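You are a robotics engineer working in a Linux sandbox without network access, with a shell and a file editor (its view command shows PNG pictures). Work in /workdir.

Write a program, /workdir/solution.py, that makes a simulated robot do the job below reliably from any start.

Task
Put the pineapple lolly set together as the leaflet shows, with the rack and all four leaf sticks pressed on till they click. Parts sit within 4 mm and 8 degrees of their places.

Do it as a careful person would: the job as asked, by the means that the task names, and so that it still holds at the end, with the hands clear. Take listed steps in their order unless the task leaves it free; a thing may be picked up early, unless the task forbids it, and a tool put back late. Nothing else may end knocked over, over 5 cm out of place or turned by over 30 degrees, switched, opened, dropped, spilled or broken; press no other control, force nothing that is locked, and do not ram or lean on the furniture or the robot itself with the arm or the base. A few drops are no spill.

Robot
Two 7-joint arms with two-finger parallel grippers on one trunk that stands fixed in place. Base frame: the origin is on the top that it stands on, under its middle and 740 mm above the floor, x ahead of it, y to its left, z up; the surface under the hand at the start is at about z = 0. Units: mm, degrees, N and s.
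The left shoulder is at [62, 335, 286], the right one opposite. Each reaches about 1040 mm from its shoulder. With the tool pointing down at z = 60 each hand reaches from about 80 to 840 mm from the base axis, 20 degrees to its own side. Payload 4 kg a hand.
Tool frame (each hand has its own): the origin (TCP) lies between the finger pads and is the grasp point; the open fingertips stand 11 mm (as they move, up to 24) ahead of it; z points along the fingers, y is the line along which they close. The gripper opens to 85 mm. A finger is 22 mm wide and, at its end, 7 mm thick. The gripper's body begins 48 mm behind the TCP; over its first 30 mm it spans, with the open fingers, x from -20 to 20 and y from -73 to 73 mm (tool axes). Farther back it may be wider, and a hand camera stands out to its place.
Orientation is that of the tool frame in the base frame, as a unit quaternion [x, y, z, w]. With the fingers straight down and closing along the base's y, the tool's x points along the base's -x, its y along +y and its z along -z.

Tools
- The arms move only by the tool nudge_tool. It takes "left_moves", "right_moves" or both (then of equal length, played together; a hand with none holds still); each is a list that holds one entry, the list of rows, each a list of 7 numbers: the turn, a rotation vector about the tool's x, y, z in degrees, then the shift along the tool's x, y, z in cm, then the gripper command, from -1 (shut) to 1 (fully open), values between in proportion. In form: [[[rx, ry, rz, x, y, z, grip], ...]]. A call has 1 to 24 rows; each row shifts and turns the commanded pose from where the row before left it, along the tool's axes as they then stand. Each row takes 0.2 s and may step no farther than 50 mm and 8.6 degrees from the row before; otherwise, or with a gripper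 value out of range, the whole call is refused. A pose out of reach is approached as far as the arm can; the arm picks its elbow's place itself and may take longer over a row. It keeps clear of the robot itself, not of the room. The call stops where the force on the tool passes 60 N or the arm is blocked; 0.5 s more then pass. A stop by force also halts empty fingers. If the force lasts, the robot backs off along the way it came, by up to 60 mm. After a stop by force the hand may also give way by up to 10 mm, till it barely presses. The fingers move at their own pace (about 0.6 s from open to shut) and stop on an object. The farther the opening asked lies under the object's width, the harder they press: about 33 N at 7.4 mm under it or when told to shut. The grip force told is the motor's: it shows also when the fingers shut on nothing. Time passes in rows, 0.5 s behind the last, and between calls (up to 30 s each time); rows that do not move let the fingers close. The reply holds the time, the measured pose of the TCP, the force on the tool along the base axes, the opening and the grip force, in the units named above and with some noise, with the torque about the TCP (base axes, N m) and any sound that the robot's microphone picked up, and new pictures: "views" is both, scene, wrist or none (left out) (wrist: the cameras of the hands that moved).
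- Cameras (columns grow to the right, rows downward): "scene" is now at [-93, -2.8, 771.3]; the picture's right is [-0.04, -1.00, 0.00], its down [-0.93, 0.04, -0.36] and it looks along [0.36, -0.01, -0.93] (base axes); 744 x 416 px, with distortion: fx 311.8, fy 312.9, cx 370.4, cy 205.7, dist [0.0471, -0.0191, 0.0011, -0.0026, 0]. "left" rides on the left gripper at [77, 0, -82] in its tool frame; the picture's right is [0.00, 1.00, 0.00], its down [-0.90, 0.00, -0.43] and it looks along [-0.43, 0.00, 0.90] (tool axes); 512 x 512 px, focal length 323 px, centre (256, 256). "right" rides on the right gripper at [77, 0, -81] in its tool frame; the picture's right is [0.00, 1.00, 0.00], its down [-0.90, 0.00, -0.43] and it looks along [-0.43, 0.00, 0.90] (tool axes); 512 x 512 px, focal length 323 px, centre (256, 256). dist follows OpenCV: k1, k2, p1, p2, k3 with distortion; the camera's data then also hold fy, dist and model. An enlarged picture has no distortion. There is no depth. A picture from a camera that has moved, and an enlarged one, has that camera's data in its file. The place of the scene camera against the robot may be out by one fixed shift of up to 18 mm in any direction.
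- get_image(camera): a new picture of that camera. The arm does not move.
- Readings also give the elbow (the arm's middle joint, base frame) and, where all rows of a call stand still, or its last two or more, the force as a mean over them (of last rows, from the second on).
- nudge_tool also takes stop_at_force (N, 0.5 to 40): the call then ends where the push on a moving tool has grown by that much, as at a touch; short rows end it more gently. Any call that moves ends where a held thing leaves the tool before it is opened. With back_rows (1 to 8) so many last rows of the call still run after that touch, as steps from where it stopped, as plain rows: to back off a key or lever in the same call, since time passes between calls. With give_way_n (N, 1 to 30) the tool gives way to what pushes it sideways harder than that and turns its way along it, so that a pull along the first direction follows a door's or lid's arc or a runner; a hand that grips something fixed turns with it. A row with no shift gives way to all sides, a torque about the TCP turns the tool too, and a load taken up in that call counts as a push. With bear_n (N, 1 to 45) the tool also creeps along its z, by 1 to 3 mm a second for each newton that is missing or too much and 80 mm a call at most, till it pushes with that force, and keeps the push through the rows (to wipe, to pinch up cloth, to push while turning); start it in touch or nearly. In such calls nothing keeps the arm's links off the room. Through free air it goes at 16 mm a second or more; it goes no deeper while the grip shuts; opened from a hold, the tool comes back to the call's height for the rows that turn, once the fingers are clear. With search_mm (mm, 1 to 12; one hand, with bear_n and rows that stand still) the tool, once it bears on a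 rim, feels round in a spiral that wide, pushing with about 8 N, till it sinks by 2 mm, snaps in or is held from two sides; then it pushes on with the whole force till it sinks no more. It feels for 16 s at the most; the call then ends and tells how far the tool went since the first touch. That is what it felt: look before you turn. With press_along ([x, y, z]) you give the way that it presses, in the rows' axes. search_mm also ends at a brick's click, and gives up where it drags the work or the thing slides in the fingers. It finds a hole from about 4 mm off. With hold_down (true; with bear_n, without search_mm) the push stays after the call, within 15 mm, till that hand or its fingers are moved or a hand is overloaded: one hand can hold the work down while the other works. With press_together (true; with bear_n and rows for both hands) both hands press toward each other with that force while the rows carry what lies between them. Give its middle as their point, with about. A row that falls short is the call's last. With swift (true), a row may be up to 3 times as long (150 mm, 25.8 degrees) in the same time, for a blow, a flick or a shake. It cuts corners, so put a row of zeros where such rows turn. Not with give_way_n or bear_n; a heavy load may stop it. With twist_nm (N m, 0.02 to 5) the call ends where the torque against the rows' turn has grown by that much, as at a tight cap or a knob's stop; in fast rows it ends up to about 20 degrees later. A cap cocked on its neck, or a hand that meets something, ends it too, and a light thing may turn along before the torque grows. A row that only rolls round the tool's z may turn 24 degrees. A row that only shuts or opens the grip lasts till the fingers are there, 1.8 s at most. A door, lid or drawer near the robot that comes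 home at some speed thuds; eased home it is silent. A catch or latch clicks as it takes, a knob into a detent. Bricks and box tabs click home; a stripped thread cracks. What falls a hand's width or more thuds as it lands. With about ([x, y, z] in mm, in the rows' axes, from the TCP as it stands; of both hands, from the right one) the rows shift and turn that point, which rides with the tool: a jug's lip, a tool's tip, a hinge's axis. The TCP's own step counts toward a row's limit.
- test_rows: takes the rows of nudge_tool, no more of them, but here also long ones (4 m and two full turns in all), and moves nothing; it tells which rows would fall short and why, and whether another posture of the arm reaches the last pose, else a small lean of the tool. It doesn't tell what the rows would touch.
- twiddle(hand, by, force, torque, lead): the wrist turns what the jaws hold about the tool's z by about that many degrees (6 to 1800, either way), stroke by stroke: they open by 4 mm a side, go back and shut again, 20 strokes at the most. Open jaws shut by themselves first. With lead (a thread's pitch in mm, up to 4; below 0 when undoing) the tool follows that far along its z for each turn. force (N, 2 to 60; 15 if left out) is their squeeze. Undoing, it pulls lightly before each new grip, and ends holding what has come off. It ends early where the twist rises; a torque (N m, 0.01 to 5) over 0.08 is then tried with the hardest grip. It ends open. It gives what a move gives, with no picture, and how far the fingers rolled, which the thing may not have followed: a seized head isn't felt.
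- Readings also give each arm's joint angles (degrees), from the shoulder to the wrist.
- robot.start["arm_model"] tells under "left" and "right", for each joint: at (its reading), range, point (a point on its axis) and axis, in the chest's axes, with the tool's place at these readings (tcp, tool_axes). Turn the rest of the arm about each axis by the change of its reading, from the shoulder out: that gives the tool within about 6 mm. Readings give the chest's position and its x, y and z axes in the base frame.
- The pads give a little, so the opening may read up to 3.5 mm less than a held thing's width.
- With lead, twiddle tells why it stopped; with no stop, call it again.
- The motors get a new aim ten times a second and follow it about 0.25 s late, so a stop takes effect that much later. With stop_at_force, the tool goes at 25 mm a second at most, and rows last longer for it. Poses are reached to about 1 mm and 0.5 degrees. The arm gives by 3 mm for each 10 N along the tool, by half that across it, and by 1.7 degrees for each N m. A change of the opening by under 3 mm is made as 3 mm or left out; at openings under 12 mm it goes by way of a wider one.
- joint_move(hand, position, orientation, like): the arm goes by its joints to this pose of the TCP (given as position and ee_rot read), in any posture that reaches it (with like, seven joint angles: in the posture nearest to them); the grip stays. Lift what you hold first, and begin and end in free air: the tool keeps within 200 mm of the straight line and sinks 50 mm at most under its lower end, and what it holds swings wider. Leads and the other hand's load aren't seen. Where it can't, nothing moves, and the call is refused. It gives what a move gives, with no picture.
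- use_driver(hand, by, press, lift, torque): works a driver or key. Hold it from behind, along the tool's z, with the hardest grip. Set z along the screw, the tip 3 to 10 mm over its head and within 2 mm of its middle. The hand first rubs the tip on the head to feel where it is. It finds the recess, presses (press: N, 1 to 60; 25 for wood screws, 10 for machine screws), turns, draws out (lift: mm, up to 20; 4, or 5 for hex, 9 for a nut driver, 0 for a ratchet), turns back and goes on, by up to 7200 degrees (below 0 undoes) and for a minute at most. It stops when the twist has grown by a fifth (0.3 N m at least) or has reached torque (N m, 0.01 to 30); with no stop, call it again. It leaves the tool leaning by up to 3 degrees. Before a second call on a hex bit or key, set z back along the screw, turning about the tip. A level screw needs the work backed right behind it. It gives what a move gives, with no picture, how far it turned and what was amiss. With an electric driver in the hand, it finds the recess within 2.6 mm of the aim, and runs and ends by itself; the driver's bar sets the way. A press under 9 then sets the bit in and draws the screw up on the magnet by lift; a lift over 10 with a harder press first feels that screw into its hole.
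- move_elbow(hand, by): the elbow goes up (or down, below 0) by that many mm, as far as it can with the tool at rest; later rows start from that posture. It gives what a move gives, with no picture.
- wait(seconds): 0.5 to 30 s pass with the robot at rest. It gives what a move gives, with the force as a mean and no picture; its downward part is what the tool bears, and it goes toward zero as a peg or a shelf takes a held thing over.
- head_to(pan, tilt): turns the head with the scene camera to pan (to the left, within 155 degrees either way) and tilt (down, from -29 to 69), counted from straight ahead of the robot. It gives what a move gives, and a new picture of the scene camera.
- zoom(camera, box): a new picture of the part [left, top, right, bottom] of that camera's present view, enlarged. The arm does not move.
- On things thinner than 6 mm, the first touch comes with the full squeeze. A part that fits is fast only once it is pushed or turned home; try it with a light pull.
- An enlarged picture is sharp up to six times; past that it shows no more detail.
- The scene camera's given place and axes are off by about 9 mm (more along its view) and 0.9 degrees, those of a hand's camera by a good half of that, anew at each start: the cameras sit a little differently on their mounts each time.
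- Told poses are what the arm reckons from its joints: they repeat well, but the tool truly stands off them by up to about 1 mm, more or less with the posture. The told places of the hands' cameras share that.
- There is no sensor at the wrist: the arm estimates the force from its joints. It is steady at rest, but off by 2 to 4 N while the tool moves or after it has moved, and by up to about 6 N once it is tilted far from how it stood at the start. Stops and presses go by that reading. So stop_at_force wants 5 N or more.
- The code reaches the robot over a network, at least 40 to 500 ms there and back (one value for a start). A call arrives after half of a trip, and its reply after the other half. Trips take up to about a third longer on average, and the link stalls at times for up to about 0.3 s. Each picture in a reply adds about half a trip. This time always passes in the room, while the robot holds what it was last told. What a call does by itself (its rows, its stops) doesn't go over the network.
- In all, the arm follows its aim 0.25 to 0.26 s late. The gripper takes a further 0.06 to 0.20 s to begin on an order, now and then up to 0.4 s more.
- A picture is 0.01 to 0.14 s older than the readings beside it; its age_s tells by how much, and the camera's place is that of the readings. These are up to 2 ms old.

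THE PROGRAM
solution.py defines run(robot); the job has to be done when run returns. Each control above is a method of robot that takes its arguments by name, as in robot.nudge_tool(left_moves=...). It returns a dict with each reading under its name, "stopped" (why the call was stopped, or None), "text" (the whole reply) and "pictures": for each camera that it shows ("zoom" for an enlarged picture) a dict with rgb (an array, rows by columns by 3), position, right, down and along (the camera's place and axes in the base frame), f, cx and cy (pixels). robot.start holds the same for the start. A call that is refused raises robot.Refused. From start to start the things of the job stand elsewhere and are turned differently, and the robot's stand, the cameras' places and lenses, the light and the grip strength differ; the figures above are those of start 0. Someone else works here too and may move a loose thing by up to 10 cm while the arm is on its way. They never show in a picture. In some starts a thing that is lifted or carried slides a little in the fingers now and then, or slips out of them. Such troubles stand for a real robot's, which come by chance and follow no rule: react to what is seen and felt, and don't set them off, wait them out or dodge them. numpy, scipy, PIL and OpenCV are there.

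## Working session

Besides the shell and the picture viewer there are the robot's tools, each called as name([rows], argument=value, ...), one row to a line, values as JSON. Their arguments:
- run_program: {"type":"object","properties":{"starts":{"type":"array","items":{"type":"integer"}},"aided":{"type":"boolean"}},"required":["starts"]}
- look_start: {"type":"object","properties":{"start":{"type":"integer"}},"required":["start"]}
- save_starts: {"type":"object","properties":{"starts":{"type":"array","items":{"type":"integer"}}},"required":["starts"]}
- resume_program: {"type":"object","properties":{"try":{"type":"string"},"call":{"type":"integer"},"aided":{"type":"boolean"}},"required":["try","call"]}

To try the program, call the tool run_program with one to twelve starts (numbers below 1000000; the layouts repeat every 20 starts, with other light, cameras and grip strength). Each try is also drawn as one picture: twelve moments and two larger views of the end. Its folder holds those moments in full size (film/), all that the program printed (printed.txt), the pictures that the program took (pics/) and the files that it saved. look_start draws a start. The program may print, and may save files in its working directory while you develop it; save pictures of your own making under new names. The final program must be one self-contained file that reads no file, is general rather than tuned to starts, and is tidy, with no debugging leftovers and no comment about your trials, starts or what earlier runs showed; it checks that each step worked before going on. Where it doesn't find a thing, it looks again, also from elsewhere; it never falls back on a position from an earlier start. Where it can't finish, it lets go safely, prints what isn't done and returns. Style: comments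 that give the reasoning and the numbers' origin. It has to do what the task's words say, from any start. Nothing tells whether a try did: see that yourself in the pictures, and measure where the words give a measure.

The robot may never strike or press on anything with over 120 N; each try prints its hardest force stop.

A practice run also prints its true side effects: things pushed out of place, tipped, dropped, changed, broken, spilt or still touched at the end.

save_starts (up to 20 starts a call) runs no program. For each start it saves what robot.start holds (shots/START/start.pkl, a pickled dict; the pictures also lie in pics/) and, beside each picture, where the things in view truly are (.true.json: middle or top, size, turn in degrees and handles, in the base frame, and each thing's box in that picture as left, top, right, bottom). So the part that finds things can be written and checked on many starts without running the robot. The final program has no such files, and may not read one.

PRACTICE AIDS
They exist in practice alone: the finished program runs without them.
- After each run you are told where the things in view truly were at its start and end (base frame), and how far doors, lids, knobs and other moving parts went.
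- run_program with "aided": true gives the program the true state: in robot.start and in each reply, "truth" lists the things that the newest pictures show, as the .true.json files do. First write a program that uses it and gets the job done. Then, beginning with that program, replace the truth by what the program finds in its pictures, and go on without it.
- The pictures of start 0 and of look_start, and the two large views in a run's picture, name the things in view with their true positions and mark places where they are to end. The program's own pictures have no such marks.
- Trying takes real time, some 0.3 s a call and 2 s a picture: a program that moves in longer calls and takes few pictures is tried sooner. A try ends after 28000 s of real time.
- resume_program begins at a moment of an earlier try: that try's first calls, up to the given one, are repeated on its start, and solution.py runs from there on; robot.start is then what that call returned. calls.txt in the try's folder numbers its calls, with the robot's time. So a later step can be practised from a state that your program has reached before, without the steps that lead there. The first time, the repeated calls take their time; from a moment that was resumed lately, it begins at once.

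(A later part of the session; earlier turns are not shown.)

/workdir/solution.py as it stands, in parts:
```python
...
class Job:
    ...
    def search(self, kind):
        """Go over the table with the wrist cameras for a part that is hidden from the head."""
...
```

```bash
cd /workdir && sed -n 1090,1532p solution.py
```

```text
                                 for picture in pictures])
            pose, support = fit(pictures, kind, seat, (6, 6, 5, 0.01, 0.01, 0.01), reaches=(7, 5, 3, 1.5, 1))
            off = pose[:3, 3] - seat[:3, 3]
            # The play in a hole is under 2 mm and the task allows 4.
            if filled < 0.4 or kind == 'stick' and (support < 0.25 or np.linalg.norm(off[:2]) > 3.2 or off[2] > 3.2):
                self.slots[slot] = COMES_AFTER[kind]
        for kind in ('mould', 'stick'):
            strays = [place for picture in pictures for place in self.places_in(picture, kind, 65.0, 6)]
            for place in strays:  # seen from two sides at least, and new
                if (self.from_stand(place) < STAND_RADIUS + 45 and sum(np.linalg.norm(place - each) < 45 for each in strays) > 1
                        and all(np.linalg.norm(place - each) > 45 for each in self.loose[kind])):
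                    self.loose[kind].append(place)

    # ---- taking a part

    def seat(self, kind, slot):
        return np.append(self.stand[:2, 3] if kind == 'rack' else self.slot_place(slot), SEATED[kind])

    def carry_height(self, kind):
        """The height of a part's origin that takes its lower end over what stands on the table."""
        return BELOW[kind] + (TALLEST if 'stick' in self.slots else WAITING['stick'] + CROWN_HEIGHT) + 15

    def look_pose(self, kind, held, target):
        """Where the hand waits with its part above the other things, and its camera sees the seat past that part."""
        pose = shifted(target @ inverse(held), (self.carry_height(kind) - target[2, 3]) * Z)
        # The held part fills the picture from its lower end down; what is to be seen lies some degrees above that.
        point, radius, beyond = {'rack': (np.append(self.stand[:2, 3], PEG_TOP), RACK_RADIUS, 6),
                                 'mould': (np.append(self.stand[:2, 3], SEATED['rack']), MOULD_BODY[-1, 1], 13),
                                 'stick': (target[:3, 3], 0, 9)}[kind]
        end = carry(held, -BELOW[kind] * Z) + radius * X - CAMERA
        row = min(CAMERA_PITCH + np.degrees(np.arctan2(end[0], end[2])) + beyond, 31)
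        near, far = (view_pose(point, pose[:3, :3], distance, row)[:3, 3] for distance in (0, 1))
        return frame(near + (far - near) * (pose[2, 3] - near[2]) / (far - near)[2], pose[:3, :3])

    def plan_place(self, hand, kind, held, slot):
        """The part's pose in its seat, turned so that the arm reaches it and the fingers find room; or None."""
        seat, shape = self.seat(kind, slot), hand_shape(GRIP_WIDTH[kind] + 12)
        yaws = [yaw - yaw_of(inverse(held)) for yaw in self.yaws(hand, seat)]
        if kind == 'rack':
            yaws = [yaw + wrapped(yaw_of(self.stand) - yaw, 90) for yaw in yaws]
        for room in (5, 1):
            for yaw in yaws:
                target = frame(seat, turn(Z, yaw))
                poses = [target @ inverse(held), self.look_pose(kind, held, target)]
                load = carry(poses[1] @ held, {'rack': RACK_RADIUS}.get(kind, CAP_RADIUS) * spokes(12) - BELOW[kind] * Z)
                if (self.clearance(carry(poses[0], shape), but=seat) > room
                        and self.clearance(np.vstack([carry(poses[1], shape), load])) > room
                        and all(hand.chain.posture(pose) is not None for pose in poses)):
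                    return target
        return None

    def top_grasps(self, kind, part, slot):
        """Hand, yaw and lean of the ways to take a part by its top that also reach its seat, the roomiest first."""
        shape, place = hand_shape(OPEN[kind]), part[:2, 3]
        ways = itertools.product(ROOMS, self.hands_for(place), LEANS[kind])
        # A camera that is leant out sees a mould's rim edge-on and measures it less well, so that comes last.
        for room, hand, lean in sorted(ways, key=lambda way: kind == 'mould' and way[2] < 0):
            for yaw in self.yaws(hand, place):
                turned = spun(part, yaw)
                pose, before = grasp(kind, turned, lean), before_grasp(kind, turned, lean, gap=55)
                points = np.vstack([carry(pose, shape), carry(before, shape)])
                if (points[:, 2].min() > TRAY_FLOOR + 1 and self.clearance(points, but=place) > room
                        and all(hand.chain.posture(each) is not None for each in (pose, before, above(pose)))):
                    if self.plan_place(hand, kind, inverse(pose) @ (part if kind == 'rack' else turned), slot) is not None:
                        yield hand, yaw, lean
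                        break
                    if kind != 'rack':  # a round part goes in at any yaw, so another one will do no better
                        break

    def side_grasps(self, kind, part):
        """Hand and tool pose of the ways to take a lying mould or stick from the side, the roomiest first."""
        heights, width = SIDE_GRASP[kind]
        shape, place = hand_shape(width + 16), part[:2, 3]
        floor = min(points[:, 2].min() for points in part_shapes(kind, part))
        for room, roll, hand in itertools.product(ROOMS, (0, 18, -18, 32, -32), self.hands_for(place)):
            for lean, height, flip in itertools.product((0, -15, 15, -30, -42), heights, (1, -1)):
                pose = side_grasp(kind, part, height, lean, roll, flip)
                points = carry(pose, shape)
                if (points[:, 2].min() > floor + 1 and self.clearance(points, but=place) > room
                        and all(hand.chain.posture(each) is not None for each in (pose, above(pose)))):
                    yield hand, pose
                    break

    def choose(self, ways):
        """The best way, or None. One trouble may be chance; after more of them the later ways get their turn."""
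        wanted = max(self.troubles - 1, 0)
        found = list(itertools.islice(ways, wanted + 1))
        return found[wanted % len(found)] if found else None

    def come_over(self, hand, pose):
        """Swing to high over a grasp."""
        goal = above(pose)
        if apart(hand.pose, goal)[0] > 40 or apart(hand.pose, goal)[1] > 30:
            self.park(self.other(hand))
            hand.rise(goal[2, 3])
            hand.swing(goal)

    def take_by_top(self, kind, part, see, hand, yaw, lean):
        """`see` finds the part again in a picture near its last pose: someone may have moved it in the meantime."""
        self.come_over(hand, grasp(kind, spun(part, yaw), lean))
        hand.opening = OPEN[kind]
        hand.move(before_grasp(kind, spun(part, yaw), lean, gap=55))
        for _ in range(3):
            hand.move(before_grasp(kind, spun(part, yaw), lean), step=5, force=GUARD)
            earlier, part = part, see(hand.look(), part)
            if part is None:
                raise Trouble(f'the {kind} is no longer where it was seen')
            if apart(earlier, part)[0] < 3:
                break
        hand.close_on(kind, part if kind == 'rack' else spun(part, yaw), grasp(kind, spun(part, yaw), lean), GRIP_WIDTH[kind])
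        return hand

    def take_by_side(self, kind, part, hand, pose):
        """Take a fallen mould or stick from the side, and lift it clear."""
        width = SIDE_GRASP[kind][1]
        self.come_over(hand, pose)
        hand.opening = width + 16
        hand.move(stepped(pose, [0, 0, -45, 0, 0, 0]), step=5, force=GUARD)
        hand.close_on(kind, part, pose, width)
        # The jaws have put the part's axis in their middle plane.
        hand.held = framed(hand.held[:3, 3] * [1, 0, 1], unit(hand.held[:3, 2] * [1, 0, 1]), Y)
        hand.rise(step=15)
        hand.check_hold()
        return hand

    def plan_hand_over(self, giver, slot):
        """Both tools lean outward, with the part between them and its top toward the taker.

        Returns the giver's pose, and the spin of the part and the lean with which the other hand takes it.
        """
        kind, taker, shape = giver.kind, self.other(giver), hand_shape(OPEN[giver.kind])
        giving = carry(inverse(giver.held), hand_shape(giver.width + 13))  # in the part's frame
        for lean in LEANS[kind]:
            if self.plan_place(taker, kind, inverse(grasp(kind, np.eye(4), lean)), slot) is None:
                continue
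            spins = [spin for spin in (90, -90, 60, -60, 120, -120, 30, -30, 150, -150, 0, 180)
                     if cKDTree(giving).query(carry(grasp(kind, upright((0, 0), 0, spin), lean), shape))[0].min() > 11]
            for x, outward, tilt in itertools.product((330, 270, 390), (90, 65, 115), (45, 30, 60)):
                across = np.cross(turn(Z, giver.chain.sign * outward) @ X, Z)
                place = [x, np.clip(self.stand[1, 3], -30, 100), 230.0]
                part = min((framed(place, turn(across, tilt) @ Z, flip * across) for flip in (1, -1)),
                           key=lambda pose: (pose @ inverse(giver.held))[2, 2])  # the giver comes from above
                given = part @ inverse(giver.held)
                if not spins or self.clearance(carry(part, giving)) < 15 or giver.chain.posture(given) is None:
                    continue
                for spin in spins:
                    taken = stepped(part, [0, 0, 0, 0, 0, spin])
                    if all(taker.chain.posture(pose) is not None and self.clearance(carry(pose, shape)) > 15
                           for pose in (grasp(kind, taken, lean), before_grasp(kind, taken, lean, gap=70))):
                        return given, spin, lean
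        raise Trouble(f'the hands find no way to pass the {kind}')

    def hand_over(self, giver, slot):
        """Pass a part that is held from the side to the other hand, which takes it from its top as usual."""
        kind, taker = giver.kind, self.other(giver)
        given, spin, lean = self.plan_hand_over(giver, slot)
        self.park(taker)
        taker.grip(OPEN[kind])
        giver.swing(given)
        part = stepped(given @ giver.held, [0, 0, 0, 0, 0, spin])
        taker.swing(before_grasp(kind, part, lean, gap=70))
        taker.move(before_grasp(kind, part, lean), step=5, force=GUARD)
        giver.grip(0)
        giver.check_hold()
        seen, support = fit([taker.look()], kind, part, (3, 3, 2, 2, 2, 0.01), whole=True)
        part = seen if support > 0.3 else part
        taker.close_on(kind, part, grasp(kind, part, lean), GRIP_WIDTH[kind])
        taker.source = giver.source
        giver.let_go()
        giver.move(stepped(giver.aim, [0, 0, -70, 0, 0, 0]), step=15)
        self.park(giver)
        taker.swing(shifted(self.look_pose(kind, taker.held, self.place_for(taker, slot)), 20 * Z))
        return taker

    def locate(self, kind, near):
        """The pose of a loose part that is not simply standing where it was seen."""
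        point = np.append(near, 40)
        for _ in range(3):
            pictures = self.look_round(point)
            others = [pose for pose in find_standing(pictures[0], kind, point, 150, WAITING[kind])
                      if np.linalg.norm(pose[:2, 3] - point[:2]) > 45]
            known = self.known_shapes(kind, 4) + [shape for pose in others for shape in part_shapes(kind, pose, 4)]
            part, cover = find_fallen(pictures, kind, point, known)
            if part is None:
                break
            earlier, point = point, carry(part, HALF_WAY[kind] * Z)
            if np.linalg.norm(point - earlier) < 60:  # else it was near the pictures' edges, and may have been cut off
                if cover > 0.5:
                    return part
                break
        raise Trouble(f'the {kind} is not where it was seen')

    def fetch(self, kind, slot):
        """Pick up a loose part. Returns the hand that has it."""
        places = self.loose[kind]
        # Whatever lies on the set goes first; else they are taken from left to right, like the holes. One that keeps
        # giving trouble waits until its neighbours have made room.
        order = sorted(range(len(places)), key=lambda i: (self.from_stand(places[i]) > STAND_RADIUS + 20, -places[i][1]))
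        index = order[self.troubles // 4 % len(order)]

        def standing(picture, part, reach=25):
            return next(iter(find_standing(picture, kind, part[:2, 3], reach, WAITING[kind])), None)

        def leaning(picture, part):
            slack = (3, 3, 1, 1, 1, 3 if kind == 'rack' else 0.01)
            pose, support = fit([picture], kind, part, slack, reaches=(4, 2.5, 1.5, 1), whole=tilt_of(part) > 30)
            return pose if support > 0.25 else None

        part, see = upright(places[index], WAITING[kind]), standing
        way = self.from_stand(places[index]) > STAND_RADIUS + 20 and self.choose(self.top_grasps(kind, part, slot))
        if way:  # a first look from high up, as the head's places are out by up to 30
            self.come_over(way[0], grasp(kind, spun(part, way[1]), way[2]))
            part = standing(way[0].look(), part, reach=45)
        if not way or part is None:
            part, see = self.locate(kind, places[index]), leaning
        places[index] = part[:2, 3]
        if kind == 'stick' and see is standing and self.holders:
            self.holders[np.argmin([np.linalg.norm(place - part[:2, 3]) for place in self.holders])] = part[:2, 3]
        by_top = self.top_grasps(kind, part, slot) if tilt_of(part) < 80 else ()
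        by_side = self.side_grasps(kind, part) if kind != 'rack' and tilt_of(part) > 40 else ()
        take = self.choose(itertools.chain((partial(self.take_by_top, kind, part, see, *way) for way in by_top),
                                           (partial(self.take_by_side, kind, part, *way) for way in by_side)))
        if take is None:
            raise Trouble(f'no hand can take the {kind} at {part[:2, 3].round()}')
        hand = take()
        del places[index]
        return hand

    def put_back(self, hand):
        """Lower the held part to where it came from until it rests on something, and let go."""
        self.park(self.other(hand))
        part = hand.pose @ hand.held
        over = upright(hand.source, self.carry_height(hand.kind), yaw_of(part)) @ inverse(hand.held)
        if hand.holds_from_side():
            over = frame([*hand.source, TRAVEL_HEIGHT], pointing_down(self.yaws(hand, hand.source)[0]))
        hand.rise()
        hand.move(over, within=15)
        hand.advance(shifted(over, (15 - over[2, 3]) * Z), 4, force=6)
        hand.let_go()
        hand.rise()

    # ---- putting it in

    def place_for(self, hand, slot):
        target = self.plan_place(hand, hand.kind, hand.held, slot)
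        if target is None:
            raise Trouble(f'the {hand.side} hand does not reach the seat of the {hand.kind}')
        return target

    def see_held(self, hand, picture):
        """Bring the part's pose in the fingers up to date."""
        hand.check_hold()
        pose, support = fit_held(picture, hand.kind, hand.pose @ hand.held, hand.pose)
        if support < 0.25:
            raise Trouble(f'the {hand.kind} is not to be made out in the fingers')
        hand.held = inverse(hand.pose) @ pose

    def see_seat(self, hand, slot, picture, target, close):
        """The part's pose in its seat, brought up to date from this picture."""
        if hand.kind == 'rack' and close:  # the peg is hidden, but the foot shows through the holes
            foot, support = fit([picture], 'stand', self.stand, STANDING, reaches=(3, 1.5, 1))
            if support < 0.12:
                raise Trouble('the stand is not where it was')
            return upright(foot[:2, 3], SEATED['rack'], yaw_of(target))
        if hand.kind == 'rack':
            self.see_stand(hand, picture, 110)
            return upright(self.stand[:2, 3], SEATED['rack'], yaw_of(target) + wrapped(yaw_of(self.stand) - yaw_of(target), 90))
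        self.see_set([picture])
        place = self.slot_place(slot)
        if hand.kind == 'stick':  # the mould has a millimetre of play in its hole
            mould, support = fit([picture], 'mould', upright(place, SEATED['mould']), STANDING, reaches=(3, 1.5, 1))
            if support < 0.25:
                raise Trouble('the mould for the stick is not open to view')
            place = mould[:2, 3]
        return upright(place, SEATED[hand.kind], yaw_of(target))

    def line_up(self, hand, slot):
        """Bring the held part just over its seat. Returns the part's pose once it is home."""
        kind = hand.kind
        hand.move(shifted(hand.aim, max(self.carry_height(kind) - (hand.pose @ hand.held)[2, 3], 0) * Z), step=20)
        hand.check_hold()
        target = self.place_for(hand, slot)
        self.park(self.other(hand))
        hand.travel(self.look_pose(kind, hand.held, target))
        picture = hand.look()
        self.see_held(hand, picture)
        target = self.see_seat(hand, slot, picture, target, close=False)
        hand.move(shifted(target, (self.carry_height(kind) - target[2, 3]) * Z) @ inverse(hand.held))
        for _ in range(4):
            hand.move(shifted(target, HOVER[kind] * Z) @ inverse(hand.held), step=5, force=GUARD)
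            picture = hand.look()
            self.see_held(hand, picture)
            target = self.see_seat(hand, slot, picture, target, close=True)
            distance, angle = apart(hand.pose @ hand.held, shifted(target, HOVER[kind] * Z))
            if distance < 3 and angle < 3:  # the arm does no better than a millimetre, and the chamfers take the rest
                return target
            if np.linalg.norm((hand.pose @ hand.held - target)[:2, 3]) > 12:  # too far to go at this height
                break
        raise Trouble(f'the {kind} does not stay in line with its seat')

    def press(self, hand, home, stopped):
        """Press a rack or a stick down, harder each time, until it clicks. Returns whether it did."""
        short = lambda: hand.pose[2, 3] - home[2, 3]
        clicked = not stopped and hand.advance(shifted(home, -12 * Z), 1, force=10)[1]
        if not clicked and short() > 3:
            hand.check_hold()
            clicked = hand.feel()
        for force in (16, 24, 34):  # push fits take 30 N at the most
            if clicked or short() > 12:
                break
            hand.check_hold()
            clicked = hand.advance(shifted(hand.aim, -20 * Z), 1, force=force)[1]
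        return clicked

    def put(self, hand, slot):
        """Put the held part into its seat. One that was taken from a seat only needs setting straight and pressing."""
        kind, part = hand.kind, hand.pose @ hand.held
        resting = [each for each in self.free_slots(kind) if np.linalg.norm(part[:3, 3] - self.seat(kind, each)) < 9]
        if resting:
            slot, target = resting[0], frame(self.seat(kind, resting[0]), turn(Z, yaw_of(part)))
        else:
            target = self.line_up(hand, slot)
        home = target @ inverse(hand.held)
        stopped, clicked = hand.advance(shifted(home, 6 * Z), 4, force=6)
        hand.check_hold()
        if kind != 'mould':
            clicked = clicked or self.press(hand, home, stopped)
        elif not stopped:
            hand.advance(shifted(home, -10 * Z), 1.5, force=5)
        hand.check_hold()
        short = hand.pose[2, 3] - home[2, 3]  # this reads within 2.5 mm for parts that are home
        if not clicked and short > (3 if resting else 8):
            raise Trouble(f'the {kind} did not go down into its seat')
        hand.let_go()
        # A part that stays flush and silent under the hardest press, from a second grasp too, had clicked already.
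        if not (clicked or resting or kind == 'mould'):
            raise Trouble(f'the {kind} did not click')
        if kind == 'rack':
            # The leaflet fills two neighbouring holes and then the other two, alike with moulds and with sticks.
            self.rack_on, self.order = True, sorted(range(4), key=lambda each: -self.slot_place(each)[1])
        else:
            self.slots[slot] = kind
        self.troubles = 0
        hand.rise()

    # ---- the whole

    def free_slots(self, kind):
        """The seats that wait for this kind of part."""
        if kind == 'rack':
            return [] if self.rack_on else [None]
        return [slot for slot in self.order if self.slots[slot] == COMES_AFTER[kind]]

    def next_kind(self):
        return next((kind for kind in ('rack', 'mould', 'stick') if self.free_slots(kind)), None)

    def prepare(self):
        """Calibrate each wrist camera on the rack, one while it waits and one once it is on; and see how the peg is turned."""
        if all(hand.mount is None for hand in self.hands):
            rough = self.loose['rack'][0]
            shift = self.calibrate(self.hands_for(rough)[0], rough, WAITING['rack'])[:2, 3] - rough
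            if np.linalg.norm(shift) > 45:  # more than the head camera is out by
                raise Trouble('the rack has been moved')
            self.head_shift[:2] = shift
            self.leaflet, self.stand = shifted(self.leaflet, self.head_shift), shifted(self.stand, self.head_shift)
            self.holders = [place + shift for place in self.holders]
            self.loose = {each: [place + shift for place in places] for each, places in self.loose.items()}
        if not self.peg_seen:
            hand = self.viewer(np.append(self.stand[:2, 3], 50), 215, 6, offset=45 + 30 * (self.troubles % 3))
            if hand is None:
                raise Trouble('the stand is out of reach')
            self.see_stand(hand, hand.look(), 120)
        for hand in self.hands:
            if self.rack_on and hand.mount is None:
                self.calibrate(hand, self.stand[:2, 3], SEATED['rack'])

    def step(self, kind):
        slot = self.free_slots(kind)[0]
        hand = next((hand for hand in self.hands if hand.kind), None)
        if hand is None:
            if not self.loose[kind]:
                self.search(kind)
            self.prepare()
            hand = self.fetch(kind, slot)
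        if hand.holds_from_side():
            hand = self.hand_over(hand, slot)
        self.put(hand, slot)

    def take_stock(self):
        """Get the hands clear, and see afresh how things stand."""
        for hand in self.hands:
            hand.play([np.zeros(6)])
            hand.aim = hand.pose
        for hand in sorted(self.hands, key=lambda hand: hand.holds()):
            if not hand.holds() and hand.opening < 30:
                hand.let_go()
            hand.rise()
        self.survey()
        if self.rack_on and all(hand.mount is not None for hand in self.hands):
            self.inspect()
        for hand in self.hands:
            # A hold that has failed three times is given up for a fresh one.
            if hand.kind and (self.troubles % 3 == 0 or hand.kind != self.next_kind()):
                self.put_back(hand)
                self.survey()

    def work(self):
        """Put parts in until a look at the finished set finds nothing amiss, or trouble persists. Returns the last trouble."""
        last, in_hand, checks = None, False, 0
        for _ in range(40):  # nine parts, and ample room for mishaps
            try:
                if not in_hand:
                    self.take_stock()
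                    in_hand = True
                if self.next_kind():
                    self.step(self.next_kind())
                    continue
                self.inspect()
                checks += 1
                if not self.next_kind() or checks == 4:
                    break
            except (Trouble, ValueError) as trouble:  # the latter from a fit that finds no sense in its picture
                last, in_hand, self.troubles = trouble, False, self.troubles + 1
                if self.troubles > 8:
                    break
        return last

    def run(self):
        last = self.work()
        for hand in self.hands:
            try:
                if hand.holds():
                    self.put_back(hand)
                self.park(hand)
            except Trouble as trouble:
                print(f'The {hand.side} hand did not get clear: {trouble}.')
        if self.next_kind():
            moulds, sticks = self.slots.count(None), 4 - self.slots.count('stick')
            print(f'Not done: {int(not self.rack_on)} rack, {moulds} moulds and {sticks} sticks are not in place ({last}).')


def run(robot):
    Job(robot).run()
```

```bash
cd /workdir && python3 - <<'E'
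import ast,re,collections
src=open('solution.py').read()
t=ast.parse(src)
names=collections.Counter()
for n in ast.walk(t):
    if isinstance(n,ast.Name) and isinstance(n.ctx,ast.Load): names[n.id]+=1
    if isinstance(n,ast.Attribute) and isinstance(n.ctx,ast.Load): names[n.attr]+=1
# module-level
for n in t.body:
    if isinstance(n,(ast.FunctionDef,ast.ClassDef)):
        if names[n.name]==0: print('unused def',n.name)
        if isinstance(n,ast.ClassDef):
            for m in n.body:
                if isinstance(m,ast.FunctionDef) and names[m.name]==0 and not m.name.startswith('__'): print('unused method',n.name,m.name)
    if isinstance(n,ast.Assign):
        for x in ast.walk(n):
            if isinstance(x,ast.Name) and isinstance(x.ctx,ast.Store) and names[x.id]==0: print('unused const',x.id)
    if isinstance(n,(ast.Import,ast.ImportFrom)):
        for a in n.names:
            if names[a.asname or a.name]==0: print('unused import',a.name)
for f in ast.walk(t):
    if isinstance(f,ast.FunctionDef):
        st={x.id for x in ast.walk(f) if isinstance(x,ast.Name) and isinstance(x.ctx,ast.Store)}|{a.arg for a in f.args.args}
        ld={x.id for x in ast.walk(f) if isinstance(x,ast.Name) and isinstance(x.ctx,ast.Load)}
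        u=st-ld-{'_','self'}
        if u: print('unused local',f.name,u)
for n in ast.walk(t):
    if isinstance(n,ast.Attribute) and isinstance(n.ctx,ast.Store) and names[n.attr]==0: print('unused attr',n.attr)
print(max(len(l) for l in src.splitlines()), sum(len(l)>120 for l in src.splitlines()))
print([l for l in src.splitlines() if re.search(r'note|open\(|truth|print\(|trial|start \d',l)])
E
cat lg.sh; ls; ls -d tries/027* 2>/dev/null | head -20
```

```text
unused const TRAY_RIM
134 43
['        def errors(trial):', '            return scale * np.concatenate([misfit(p, stepped(guess, trial), e) for p, e in zip(pictures, edges)])', '    trials = [((0, 0, 0), True), *[((0, 0, -slide), True) for slide in (5, 10, 15, 20)], ((0, 0, 0), False)]', '    trials += [((swivel, sideways, -slide), False) for swivel in (0, -10, 10, -22, 22) for sideways in (-5, 5) for slide in (0, 9)]', '    for (swivel, sideways, slide), straight in trials:', '    trials = []', '        trials.append((scores.max(), *picture.at_height(top, PEG_TOP)[:2], yaw))', '    found = np.array(max(trials)[1:])', "                print(f'The {hand.side} hand did not get clear: {trouble}.')", "            print(f'Not done: {int(not self.rack_on)} rack, {moulds} moulds and {sticks} sticks are not in place ({last}).')"]
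#!/bin/bash
# lg.sh run from to [full]
f=$(ls -d runs/$1*)/moves.txt
python3 - "$f" "${2:-0}" "${3:-9999}" "$4" <<'P'
import sys,re
f,a,b,full=sys.argv[1],int(sys.argv[2]),int(sys.argv[3]),sys.argv[4]
for l in open(f):
    m=re.match(r' *[#.](\d+)',l)
    if m and a<=int(m.group(1))<=b:
        if full=='n' and l.startswith('  .'): continue
        if full!='q': l=re.sub(r' q\[[^]]*\] e\[[^]]*\]','',l)
        l=re.sub(r'stopped in row (\d+) \(\w+ hand\): the force on the tool changed.*',r'STOP \1',l)
        print(l.rstrip()[:230])
P
build.py
dataset.py
kin.py
lg.sh
meas.py
meas2.py
meas3.py
mont.py
pic.py
pics
plib.py
probe_lib.py
runs
shots
solution.py
src
start0
summ.py
t_dbg.py
t_held.py
t_held2.py
t_held3.py
t_hov.py
t_lie.py
t_mc.py
t_moved.py
t_ov.py
t_peg.py
t_peg2.py
t_peg3.py
t_plan.py
t_prof.py
t_prof2.py
t_rack.py
t_rel.py
t_vis.py
tmp
```

```bash
cd /workdir && ls runs | tail -32; for r in $(ls runs | grep '^027'); do echo "== $r"; ./lg.sh $r 0 9999 n | grep -v "^ *$" | tail -n 400 | grep -iE "drop|trouble|click|snap|resting|press" | cut -c1-170 | head -14; done 2>&1 | head -150
```

```text
022_start11
022_start16
022_start2
022_start5
022_start9
023_start13
023_start3
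023_start6
023_start8
024_start52
024_start53
024_start54
024_start55
024_start56
024_start57
024_start58
024_start59
024_start63
024_start64
024_start68
024_start73
025_start2
026_start1
026_start10
026_start7
027_start12
027_start15
027_start18
027_start19
027_start3
027_start4
027_start6
== 027_start12
#32 done TESTDROP rack 0 [316. 203. 103.]
#35 trouble the rack has left the fingers
#158 done TESTDROP stick 0 [ 365. -174.  143.]
#161 trouble the stick has left the fingers
#207 done TESTDROP stick 3 [237.   1. 212.]
#211 trouble the stick has left the fingers
== 027_start15
#30 trouble the rack is no longer where it was seen
#50 done TESTDROP rack 3 [283. -20. 142.]
#54 trouble the rack has left the fingers
#197 done TESTDROP stick 2 [245.  -1. 227.]
#202 trouble the stick has left the fingers
#266 done TESTDROP stick 1 [264. -70. 227.]
#270 trouble the stick has left the fingers
== 027_start18
#139 done TESTDROP stick 1 [301.  21. 205.]
#143 trouble the stick has left the fingers
#208 done TESTDROP stick 3 [297. -30. 219.]
#212 trouble the stick has left the fingers
== 027_start19
== 027_start3
== 027_start4
#63 trouble the mould is no longer where it was seen
#178 done TESTDROP stick 3 [359.  -1. 187.]
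#182 trouble the stick has left the fingers
#245 done TESTDROP stick 1 [ 349. -236.  227.]
#249 trouble the stick has left the fingers
== 027_start6
#30 done TESTDROP rack 0 [357. 283. 137.]
#33 trouble the rack has left the fingers
#172 done TESTDROP stick 1 [170.  70. 226.]
#176 trouble the stick has left the fingers
#233 done TESTDROP stick 0 [ 334. -248.  169.]
#236 trouble the stick has left the fingers
```

```bash
cd /workdir && cat build.py; cat src/x_drop.py; grep -n "TRAY_RIM" src/*.py t_*.py | head
```

```text
import sys,re
src=''.join(open(f'/workdir/src/{f}.py').read() for f in ('a_head','b_vision','c_arm','d_job'))
if 'final' in sys.argv:
    src=re.sub(r'^ *note(_reply)?\(.*\n','',src,flags=re.M)
else:
    src+=open('/workdir/src/z_dev.py').read()
    for f in sys.argv[1:]: src+=open(f).read()
compile(src,'s','exec'); open('/workdir/solution.py','w').write(src)

# ---- practice only: open the fingers on the way, to try the recovery
import zlib
_D = {}
_line_up, _move = Job.line_up, Hand.move
def _lu(self, hand, slot):
    if 'rng' not in _D:
        _D['rng'] = np.random.default_rng(zlib.crc32(self.robot.start['pictures']['scene']['rgb'].tobytes()) + SEED); _D['done'] = set()
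    key = (hand.kind, slot); _D['at'] = None
    if key not in _D['done']:
        _D['done'].add(key)
        if _D['rng'].random() < P_DROP[hand.kind]: _D['at'] = int(_D['rng'].choice(PHASES)); _D['share'] = _D['rng'].uniform(0.1, 1)
    _D['n'] = 0
    try: return _line_up(self, hand, slot)
    finally: _D['at'] = None
def _mv(self, goal, *a, **k):
    if self.kind and _D.get('at') is not None:
        if _D['n'] == _D['at']:
            s = self.aim; f = _D['share']
            _move(self, frame(s[:3, 3] + f * (goal[:3, 3] - s[:3, 3]), s[:3, :3] @ turn(turn_of(s[:3, :3].T @ goal[:3, :3]), f)), *a, **k)
            note('done', 'TESTDROP', self.kind, _D['at'], self.pose[:3, 3].round()); self.grip(self.width + 6); self.grip(0)
        _D['n'] += 1
    return _move(self, goal, *a, **k)
Job.line_up, Hand.move = _lu, _mv
src/a_head.py:27:HOLDER_RADIUS, HOLDER_TOP, TRAY_FLOOR, TRAY_RIM = 9.0, 58.0, 4.0, 12.0
```

```bash
cd /workdir && ./lg.sh 027_start18 205 300 | cut -c1-200 | head -90; echo; ./lg.sh 027_start15 50 90 | cut -c1-200 | head -70
```

```text
  .205 r t377.8 [298.6, -29.1, 226.9] y7 F[0.2, -0.5, 0.6] w24.4
#206 held stick <[0.66 0.14 0.15] y-0.2 t0.2> <[298.36 -28.92 197.45] y6.7 t0.3> 0.94 ERR [ 1.3  1.1 -1.1] true yaw -6.0 tilt 0
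#206 set <[260.76   1.38  48.7 ] y4.4 t0.0> 0.47
#206 standing rack <[260.75   1.39  48.71] y4.4 t0.0> 0.47 ERR [-1.2  0.4 -0.3] true yaw 4.0 tilt 0
#206 standing mould <[296.35 -28.91  78.02] y0.0 t0.0> 0.86 ERR [ 0.4  1.1 -3. ] true yaw -16.0 tilt 0
  .207 r t379.2 [296.7, -29.4, 227.0] y8 F[0.4, 0.1, 0.4] w24.4
  .208 r t380.4 [296.7, -29.8, 218.8] y8 F[0.6, 1.0, 0.7] w24.4
#208 done TESTDROP stick 3 [297. -30. 219.]
  .209 r t382.0 [296.9, -29.7, 219.2] y8 F[0.7, 0.9, 0.8] w30.8 heard: thud
  .210 r t383.4 [297.0, -29.7, 219.2] y8 F[0.7, 0.9, 0.8] w0.0
  .211 r t385.9 [296.7, -29.3, 177.1] y7 F[-0.5, -0.3, 1.4] w0.0
#212 trouble the stick has left the fingers
  .213 l t387.3 [360.0, 399.8, 259.6] y57 F[0.0, -1.1, 0.4] w38.4
  .214 r t388.3 [296.7, -29.3, 177.0] y8 F[-0.5, -0.4, 1.4] w0.0
  .215 r t389.6 [296.7, -29.4, 177.0] y8 F[-0.5, -0.4, 1.2] w32.8
  .216 r t390.6 [296.5, -29.5, 199.7] y8 F[-1.7, -0.2, 0.5] w32.8
  .217 r t394.2 [359.5, -379.3, 259.9] y-55 F[0.0, -0.6, 1.2] w32.8
  .218 l t395.2 [360.0, 399.8, 259.6] y57 F[-0.2, -1.3, 0.4] w38.4
#220 survey <[260.75   1.39   9.  ] y4.4 t0.0> <[426. -71.   0.] y-1.0 t0.0> rack:[] mould:[] stick:[[ 348.54 -280.68]]
  .221 l t398.5 [360.1, 399.8, 259.6] y57 F[0.0, -1.3, 0.5] w84.8
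  .222 l t401.1 [306.6, 202.8, 233.4] y8 F[-0.3, 0.1, 0.2] w84.8
  .223 l t404.4 [252.8, 6.2, 206.7] y-34 F[0.5, -0.7, -0.2] w84.8
  .225 l t409.1 [253.1, -3.0, 206.9] y31 F[0.3, -0.4, 0.5] w84.8
  .227 l t413.7 [262.0, -7.5, 206.4] y96 F[0.3, -1.6, 0.8] w84.8
#228 set <[262.3    0.76  49.22] y3.9 t0.0> 0.46
#228 standing rack <[261.92   0.66  49.24] y4.1 t0.0> 0.44 ERR [-0.1 -0.3  0.2] true yaw 4.0 tilt 0
#228 standing rack <[261.92   0.66  49.24] y4.1 t0.0> 0.44 ERR [-0.1 -0.3  0.2] true yaw 4.0 tilt 0
#228 inspect stick [ 1.3  -0.49 -0.22] 1.00 0.81
#228 inspect stick [-0.2   0.46  0.32] 1.00 0.86
#228 inspect mould [-0.21 -0.82  0.64] 0.78 0.75
#228 inspect mould [  0.12  -1.85 -10.25] 1.00 0.08
#228 inspected [stick stick mould mould] rack:[] mould:[] stick:[[ 348.54 -280.68] [308.57 -38.78]]
  .229 r t415.6 [359.6, -378.9, 259.7] y-55 F[0.1, -0.6, 1.2] w85.1
  .230 l t419.4 [311.5, 195.9, 233.4] y72 F[-0.2, -0.3, 0.5] w84.8
  .231 l t423.2 [360.4, 400.5, 260.4] y58 F[0.1, -0.6, -0.1] w84.8
  .232 r t426.3 [299.9, -42.0, 165.3] y25 F[1.9, -0.6, -0.9] w85.1
  .234 r t431.0 [301.7, -32.4, 165.8] y-40 F[-1.4, -2.1, 1.2] w85.1
  .236 r t435.6 [310.8, -29.6, 165.5] y-105 F[0.2, 0.0, 0.1] w85.1
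#237 standing stick <[307.03 -34.14  65.7 ] y0.0 t0.0> 0.00 ERR [ 11.   -4.1 -18.8] true yaw -9.0 tilt 0
#237 standing stick <[293.96  38.41  78.93] y0.0 t0.0> 0.79 ERR [ 1.   3.4 -4.6] true yaw 21.0 tilt 0
#237 standing stick <[225.98  33.59  80.92] y-0.0 t0.0> 0.85 ERR [-0.   2.6 -2.6] true yaw 36.0 tilt 0
#237 standing stick <[296.43 -28.27  81.6 ] y-0.0 t0.0> 0.81 ERR [ 0.4  1.7 -2.9] true yaw -9.0 tilt 0
#237 lying stick <[294.78 -28.91  84.5 ] y174.3 t2.0> 0.88 <[295.26 -29.03  84.38] y174.2 t2.7> 0.96 ERR [-1.2  1.2 -0.1] true yaw -9.0 tilt 0
  .238 r t437.5 [310.8, -29.7, 194.2] y-105 F[0.3, 1.1, -0.1] w85.1
  .239 r t444.8 [296.8, -29.4, 193.8] y34 F[-0.6, -2.0, -0.4] w85.1
  .240 r t446.2 [300.6, -31.0, 197.5] y34 F[0.4, -1.5, -1.8] w48.4
  .241 r t448.8 [298.5, -29.6, 154.0] y34 F[0.1, -1.1, -1.7] w48.4
#242 standing stick <[295.8  -28.44  84.09] y174.3 t1.8> 0.97 ERR [-0.5  1.5 -0.4] true yaw -9.0 tilt 0
  .243 r t451.8 [296.8, -28.4, 113.3] y34 F[0.0, 1.4, -1.5] w48.4
  .244 r t453.1 [297.0, -28.1, 113.3] y34 F[0.4, 1.1, -0.9] w24.4
  .245 r t454.3 [296.7, -29.3, 118.2] y34 F[-1.7, 1.0, -1.5] w24.4
  .246 r t457.3 [296.6, -29.0, 112.2] y34 F[-1.5, -0.2, 2.7] w24.4 heard: snap STOP 11
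#246 left -0.53 True
  .247 r t458.5 [297.7, -29.1, 112.0] y34 F[-1.0, 0.8, 1.0] w38.1
  .248 r t459.8 [296.6, -29.7, 199.5] y34 F[0.4, -0.3, -1.8] w38.1
  .249 r t464.2 [348.6, -280.6, 174.8] y-51 F[-1.6, 0.9, 0.7] w38.1
#250 standing stick <[ 357.39 -278.86   64.25] y0.0 t0.0> 1.00 ERR [ 0.4 -0.9 -2.3] true yaw 0.0 tilt 0
#250 standing stick <[ 357.4  -278.86   64.25] y0.0 t0.0> 1.00 ERR [ 0.4 -0.9 -2.3] true yaw 0.0 tilt 0
  .251 r t465.8 [357.5, -279.4, 177.6] y-36 F[-1.5, -1.0, 1.0] w47.9
  .252 r t468.4 [357.5, -278.7, 134.2] y-35 F[-1.5, -0.7, 1.4] w47.9
#253 standing stick <[ 357.66 -278.76   64.73] y-0.0 t0.0> 1.00 ERR [ 0.7 -0.8 -1.8] true yaw 0.0 tilt 0
#253 standing stick <[ 357.65 -278.76   64.73] y-0.0 t0.0> 1.00 ERR [ 0.7 -0.8 -1.8] true yaw 0.0 tilt 0
  .254 r t471.2 [357.1, -279.2, 94.3] y-35 F[0.1, -0.7, -0.3] w47.9
  .255 r t472.6 [357.2, -279.2, 94.5] y-35 F[0.1, -0.7, -0.3] w24.9
  .256 r t474.7 [358.0, -279.7, 227.0] y-35 F[0.1, -2.9, 0.4] w24.9
  .257 r t477.7 [232.6, -32.9, 227.3] y15 F[1.1, -1.2, 0.0] w24.9
#258 held stick <[ 0.67 -0.15  0.83] y0.3 t0.4> <[233.14 -32.3  198.36] y15.4 t0.5> 0.74 ERR [ 0.1  1.7 -1.1] true yaw -39.0 tilt 0
#258 set <[261.07   1.88  48.6 ] y4.0 t0.0> 0.45
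#258 standing rack <[261.08   1.87  48.6 ] y4.0 t0.0> 0.45 ERR [-0.9  0.9 -0.4] true yaw 4.0 tilt 0
#258 standing rack <[261.08   1.88  48.58] y4.0 t0.0> 0.44 ERR [-0.9  0.9 -0.4] true yaw 4.0 tilt 0
#258 standing mould <[230.27 -33.9   81.5 ] y-0.0 t0.0> 0.65 ERR [-0.7  1.1  0.5] true yaw 1.0 tilt 0
  .259 r t479.1 [229.8, -34.4, 226.5] y15 F[0.8, -2.0, 0.4] w24.9
  .260 r t481.9 [228.7, -34.3, 177.0] y15 F[1.2, -1.3, 1.0] w24.9
#261 held stick <[ 1.15 -0.14 -1.45] y-0.2 t0.1> <[230.71 -33.72 146.62] y15.1 t0.3> 0.61 ERR [ 1.7  1.2 -2.9] true yaw -39.0 tilt 1
#261 set <[261.28   1.83  48.66] y3.9 t0.0> 0.44
#261 standing rack <[261.28   1.83  48.65] y3.9 t0.0> 0.44 ERR [-0.7  0.8 -0.3] true yaw 4.0 tilt 0
#261 standing rack <[261.28   1.83  48.65] y3.9 t0.0> 0.44 ERR [-0.7  0.8 -0.3] true yaw 4.0 tilt 0
#261 standing mould <[231.36 -33.82  79.63] y0.0 t0.0> 0.68 ERR [ 0.4  1.2 -1.4] true yaw 1.0 tilt 0
#261 hover 1.53 0.30
  .262 r t486.3 [229.8, -34.9, 120.1] y15 F[-0.7, -0.2, 0.5] w24.9
  .263 r t489.9 [230.3, -34.2, 111.5] y15 F[0.8, -0.8, 3.2] w24.9 heard: snap STOP 14
#263 left -2.38 True
  .264 r t491.1 [230.3, -34.2, 111.4] y15 F[0.7, -0.6, 1.5] w38.4
  .265 r t492.5 [230.1, -34.8, 198.9] y15 F[-0.9, -1.2, 0.4] w38.4
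  .266 l t493.4 [360.3, 400.1, 260.3] y57 F[0.3, -0.8, -0.1] w84.8
  .267 r t497.0 [360.0, -378.3, 260.4] y-55 F[-0.3, 0.3, -1.0] w38.4
  .268 l t499.5 [306.8, 203.1, 233.8] y7 F[1.2, -1.3, -0.1] w84.8
  .269 l t502.3 [253.1, 7.1, 207.2] y-34 F[-0.1, 0.7, -0.3] w84.8
  .271 l t507.1 [253.6, -2.5, 206.9] y31 F[1.0, 0.0, -0.2] w84.8
  .273 l t511.7 [262.4, -7.0, 206.3] y96 F[-0.4, -0.3, 0.5] w84.8

  .50 l t73.1 [282.6, -20.5, 142.5] y15 F[-0.6, -1.1, 0.8] w26.0
#50 done TESTDROP rack 3 [283. -20. 142.]
  .51 l t74.1 [282.6, -20.5, 142.6] y15 F[-0.5, -1.1, 1.2] w31.6
  .52 l t75.3 [282.6, -20.5, 142.6] y15 F[-0.7, -1.0, 1.1] w0.0
  .53 l t77.3 [282.9, -21.2, 108.3] y15 F[-0.7, -0.8, 0.7] w0.0
#54 trouble the rack has left the fingers
  .55 l t78.2 [282.9, -21.2, 108.5] y15 F[-0.8, -0.8, 0.8] w0.0
  .56 r t79.0 [359.9, -399.7, 259.9] y-59 F[-2.6, 0.6, 1.5] w85.2
  .57 l t80.2 [282.9, -21.2, 108.5] y15 F[-0.8, -0.8, 0.8] w32.8
  .58 l t81.8 [282.3, -20.9, 199.9] y15 F[-1.2, -2.4, -0.3] w32.8
  .59 l t84.0 [321.3, 189.5, 230.5] y30 F[-1.2, -2.8, 0.3] w32.8
  .60 l t86.4 [360.2, 400.2, 260.6] y57 F[-2.0, -1.4, 0.5] w32.8
  .61 r t87.2 [359.9, -399.6, 259.9] y-59 F[-2.7, 0.6, 1.5] w85.2
#63 survey <[281.88 -21.78   9.  ] y19.5 t0.0> <[438.  10.   0.] y-1.0 t0.0> rack:[[304.06 -10.36]] mould:[[ 190.57 -276.65] [ 188.14 -189.27] [196.61 166.  ] [197.28 253.56]] stick:[[ 357.86 -283.07]
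  .64 l t90.2 [360.3, 399.7, 260.5] y57 F[-2.0, -1.6, 0.5] w85.2
  .65 l t92.8 [328.1, 196.8, 212.5] y7 F[0.1, 0.1, 0.7] w85.2
  .66 l t95.0 [295.9, -6.5, 165.9] y-30 F[-2.0, -0.7, -1.2] w85.2
  .68 l t99.2 [296.5, -15.4, 165.7] y35 F[-1.6, -2.3, -0.4] w85.2
  .70 l t103.4 [305.3, -19.7, 165.6] y100 F[-0.2, -1.5, -0.3] w85.2
#71 standing rack <[303.52 -12.2    8.65] y17.1 t0.0> 0.03 ERR [ 21.5   8.8 -41.4] true yaw 19.0 tilt 0
#71 lying rack <[280.8  -21.34  52.28] y-160.3 t1.5> 0.98 <[281.7  -20.81  50.87] y-160.6 t0.1> 0.99 ERR [-0.3  0.2  0.9] true yaw 19.0 tilt 0
  .72 l t110.5 [281.6, -20.9, 165.2] y-13 F[-0.7, -0.1, 0.2] w85.2
  .73 l t111.8 [281.3, -20.6, 145.0] y-13 F[-1.2, -1.5, -0.1] w50.3
  .74 l t114.2 [281.6, -21.2, 101.5] y-13 F[-0.4, 0.6, 0.0] w50.3
#75 standing rack <[281.44 -20.74  51.09] y-160.6 t0.2> 1.00 ERR [-0.6  0.2  1.1] true yaw 19.0 tilt 0
  .76 l t116.0 [281.2, -20.9, 78.0] y-13 F[0.5, -0.5, 2.1] w50.3
  .77 l t117.9 [281.2, -20.9, 78.1] y-13 F[0.4, -0.4, 2.4] w25.7
  .78 l t119.0 [281.9, -21.4, 82.2] y-13 F[-1.1, -0.4, 1.2] w25.7
  .79 l t121.8 [281.7, -21.7, 76.7] y-13 F[-3.0, -0.7, 0.0] w25.7 heard: snap STOP 11
#79 left 0.69 True
  .80 l t122.8 [281.8, -21.7, 78.2] y-13 F[-2.9, 0.2, 0.4] w38.4
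  .81 l t124.4 [281.8, -21.2, 201.4] y-13 F[-0.5, -0.4, -1.3] w38.4
  .82 l t126.5 [320.9, 189.6, 230.3] y15 F[-2.3, -2.2, 0.2] w38.4
  .83 l t128.8 [360.3, 400.1, 260.0] y57 F[-1.6, -1.4, -0.9] w38.4
  .84 r t131.1 [322.6, -209.8, 228.0] y-15 F[-1.8, -1.1, 0.8] w85.2
  .85 r t133.2 [286.7, -20.2, 195.6] y19 F[-0.4, -0.8, 1.1] w85.2
#86 calibrate <[282.05 -20.66  44.97] y19.0 t0.3> 1.00
  .87 r t134.2 [286.6, -20.1, 199.9] y19 F[-1.4, -0.5, 0.5] w85.2
  .88 r t135.5 [266.9, -26.3, 262.5] y20 F[-1.4, 0.7, -0.9] w85.2
#89 calibrate <[282.26 -20.64  44.86] y18.9 t0.3> 1.00
  .90 r t139.6 [295.1, -33.8, 209.4] y-45 F[-3.4, -1.0, 0.6] w85.2
```

```bash
cd /workdir && cp solution.py tmp/solution_before_tidy.py && sed -i 's/^HOLDER_RADIUS, HOLDER_TOP, TRAY_FLOOR, TRAY_RIM = 9.0, 58.0, 4.0, 12.0/HOLDER_RADIUS, HOLDER_TOP, TRAY_FLOOR = 9.0, 58.0, 4.0/' src/a_head.py && awk 'length>120 && $0 !~ /^ *note/ {print FILENAME":"FNR": "$0}' src/a_head.py src/b_vision.py src/c_arm.py src/d_job.py; grep -n "trial" src/[a-d]_*.py
```

```text
src/a_head.py:39: SEATED = {'rack': SHOULDER_TOP + RACK_THICK, 'mould': FOOT_TOP + MOULD_LENGTH, 'stick': FOOT_TOP + MOULD_LENGTH + CAP_THICK}
src/b_vision.py:93:     grown = [np.vstack([body + [margin, margin], body + [-margin, margin]]) if margin else body for body in BODIES[kind]]
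src/b_vision.py:128:         pieces = [sharp_arc(eye, RACK_RADIUS, 160)] + [sharp_arc(eye, HOLE_RADIUS, 64, centre=hole, hole=True) for hole in HOLES]
src/b_vision.py:203:         support = (abs(errors(step)) < np.maximum(0.8 if whole else 0.4, 0.7 * scale)).sum() / sum(each[3] for each in edges)
src/b_vision.py:219:     trials += [((swivel, sideways, -slide), False) for swivel in (0, -10, 10, -22, 22) for sideways in (-5, 5) for slide in (0, 9)]
src/b_vision.py:223:         slack = (1.5, 1.5, 3, 0.3, 0.3, 3) if straight else (4, 4, 5, 5, 5, 5) if kind == 'rack' else (4, 1.5, 5, 1, 5, 0.01)
src/b_vision.py:224:         pose, support = fit([picture], kind, guess, slack, (4, 2.5, 1.5, 1) if straight else (6, 4, 2.5, 1.5, 1), whole=True)
src/b_vision.py:236:     radius = {'stand': STAND_RADIUS, 'rack': RACK_RADIUS, 'mould': (RIM_RADIUS + BORE_RADIUS) / 2, 'stick': CAP_RADIUS}[kind]
src/b_vision.py:274:             pose, support = fit([picture], kind, upright(place, height, rack_yaw(picture, upright(place, height))), RACK_FLAT)
src/b_vision.py:330:         steep = np.nan_to_num(abs(gaussian_filter1d(profile, 4, order=1, mode='nearest'))) * (abs(offsets) < reach / size)
src/b_vision.py:333:         errors = lambda values: size * ((points_along(edges_at(values), (0.304, 0.696)).reshape(-1, 2) - seen) * across).sum(1)
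src/b_vision.py:404:         options.append((4 * miss + np.linalg.norm(point[:2] - near[:2]) + 4 * abs(point[2] - point[2].clip(0, 130)), point, patches))
src/b_vision.py:427:     starts = [np.append(middle, 50 * turn(Z, yaw) @ turn(Y, -rise) @ X)  # an axis of length 50 makes the six alike in scale
src/b_vision.py:439:     exact, support = fit(pictures, kind, pose, (3, 3, 3, 4, 4, 8 if kind == 'rack' else 0.01), (4, 2.5, 1.5, 1), whole=True)
src/c_arm.py:54:         joints = np.array([-self.sign * heading, 25, swivel, 110, 0, 50, 180 - self.sign * (yaw_of(pose) - heading) % 360])
src/c_arm.py:112:         return frame(self.reply[self.side + '_position'], Rotation.from_quat(self.reply[self.side + '_ee_rot']).as_matrix())
src/c_arm.py:139:             self.reply = self.robot.nudge_tool(**{self.side + '_moves': [[[*map(float, row), grip] for row in rows]]}, **options)
src/c_arm.py:145:         return any(line.startswith('heard') and ('snap' in line or 'click' in line) for line in self.reply['text'].splitlines())
src/d_job.py:9: HOVER = {'rack': PEG_TOP - SHOULDER_TOP + 9, 'mould': MOULD_LENGTH + 9, 'stick': STEM_LENGTH + 7}  # over its seat, still clear
src/d_job.py:14: ROOMS = (10, 3, -2)  # round the hand, as wished for in turn; its shape is drawn some 3 too large, so the last still fits
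src/d_job.py:49:     """The tool's pose with these axes that has `point` at that distance from the camera, `row` degrees above its axis."""
src/d_job.py:86:                           'stick': [(CAP_RADIUS, CAP_DOME), (CROWN_RADIUS, CROWN_HEIGHT)], 'hub': [(HUB_RADIUS, 0)]}[kind]
src/d_job.py:93:         """The least distance of these points from the things, the leaflet, the wall behind it and the wall on the right."""
src/d_job.py:98:         sheet = np.maximum(local @ unit(np.array([-LEAFLET_TOP, 0, LEAFLET_DEPTH])) - 10, abs(local[:, 1]) - LEAFLET_HALF - 15)
src/d_job.py:102:         """Tool yaws at a place, as offsets from the arm's own heading; unless given, the easiest for the wrist first."""
src/d_job.py:112:         free = [hand for hand in ready if not hand.kind and np.linalg.norm(place[:2] - self.other(hand).chain.shoulder[:2]) > 220]
src/d_job.py:119:         """Out of the other hand's way and the head's view. The right hand stays near its shoulder's line: a wall is close."""
src/d_job.py:142:             poses += [upright(self.slot_place(slot), SEATED[kind]) for slot, last in enumerate(self.slots) if last in (kind, 'stick')]
src/d_job.py:167:         for kind, height in (('rack', WAITING['rack']), ('mould', WAITING['mould'] - 30), ('stick', WAITING['stick'] + 8)):
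src/d_job.py:211:         """Find how the wrist camera sits on its mount, from views of the rack with the hand turned, raised and leant."""
src/d_job.py:213:         for offset, distance, row, lean in ((35, 240, 8, 0), (35, 310, 8, 0), (100, 250, 12, 0), (165, 260, 8, 0), (45, 250, 12, 22)):
src/d_job.py:223:             pose, support = fit([picture], 'rack', upright(places[0], height, yaw), (10, 10, 15, 2, 2, 10), reaches=(8, 6, 4, 2, 1))
src/d_job.py:264:         """Look the set over from several sides. Whatever is on it without sitting right counts as loose from then on."""
src/d_job.py:272:             filled = np.nanmean([sample(np.maximum(picture.mask[kind], picture.mask['stick']), picture.project(top)[None])
src/d_job.py:283:                 if (self.from_stand(place) < STAND_RADIUS + 45 and sum(np.linalg.norm(place - each) < 45 for each in strays) > 1
src/d_job.py:319:                 load = carry(poses[1] @ held, {'rack': RACK_RADIUS}.get(kind, CAP_RADIUS) * spokes(12) - BELOW[kind] * Z)
src/d_job.py:338:                     if self.plan_place(hand, kind, inverse(pose) @ (part if kind == 'rack' else turned), slot) is not None:
src/d_job.py:384:         hand.close_on(kind, part if kind == 'rack' else spun(part, yaw), grasp(kind, spun(part, yaw), lean), GRIP_WIDTH[kind])
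src/d_job.py:473:         order = sorted(range(len(places)), key=lambda i: (self.from_stand(places[i]) > STAND_RADIUS + 20, -places[i][1]))
src/d_job.py:545:             return upright(self.stand[:2, 3], SEATED['rack'], yaw_of(target) + wrapped(yaw_of(self.stand) - yaw_of(target), 90))
src/d_job.py:639:         """Calibrate each wrist camera on the rack, one while it waits and one once it is on; and see how the peg is turned."""
src/d_job.py:689:         """Put parts in until a look at the finished set finds nothing amiss, or trouble persists. Returns the last trouble."""
src/d_job.py:722:             print(f'Not done: {int(not self.rack_on)} rack, {moulds} moulds and {sticks} sticks are not in place ({last}).')
src/b_vision.py:190:        def errors(trial):
src/b_vision.py:191:            return scale * np.concatenate([misfit(p, stepped(guess, trial), e) for p, e in zip(pictures, edges)])
src/b_vision.py:218:    trials = [((0, 0, 0), True), *[((0, 0, -slide), True) for slide in (5, 10, 15, 20)], ((0, 0, 0), False)]
src/b_vision.py:219:    trials += [((swivel, sideways, -slide), False) for swivel in (0, -10, 10, -22, 22) for sideways in (-5, 5) for slide in (0, 9)]
src/b_vision.py:221:    for (swivel, sideways, slide), straight in trials:
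src/b_vision.py:310:    trials = []
src/b_vision.py:319:        trials.append((scores.max(), *picture.at_height(top, PEG_TOP)[:2], yaw))
src/b_vision.py:320:    found = np.array(max(trials)[1:])
```

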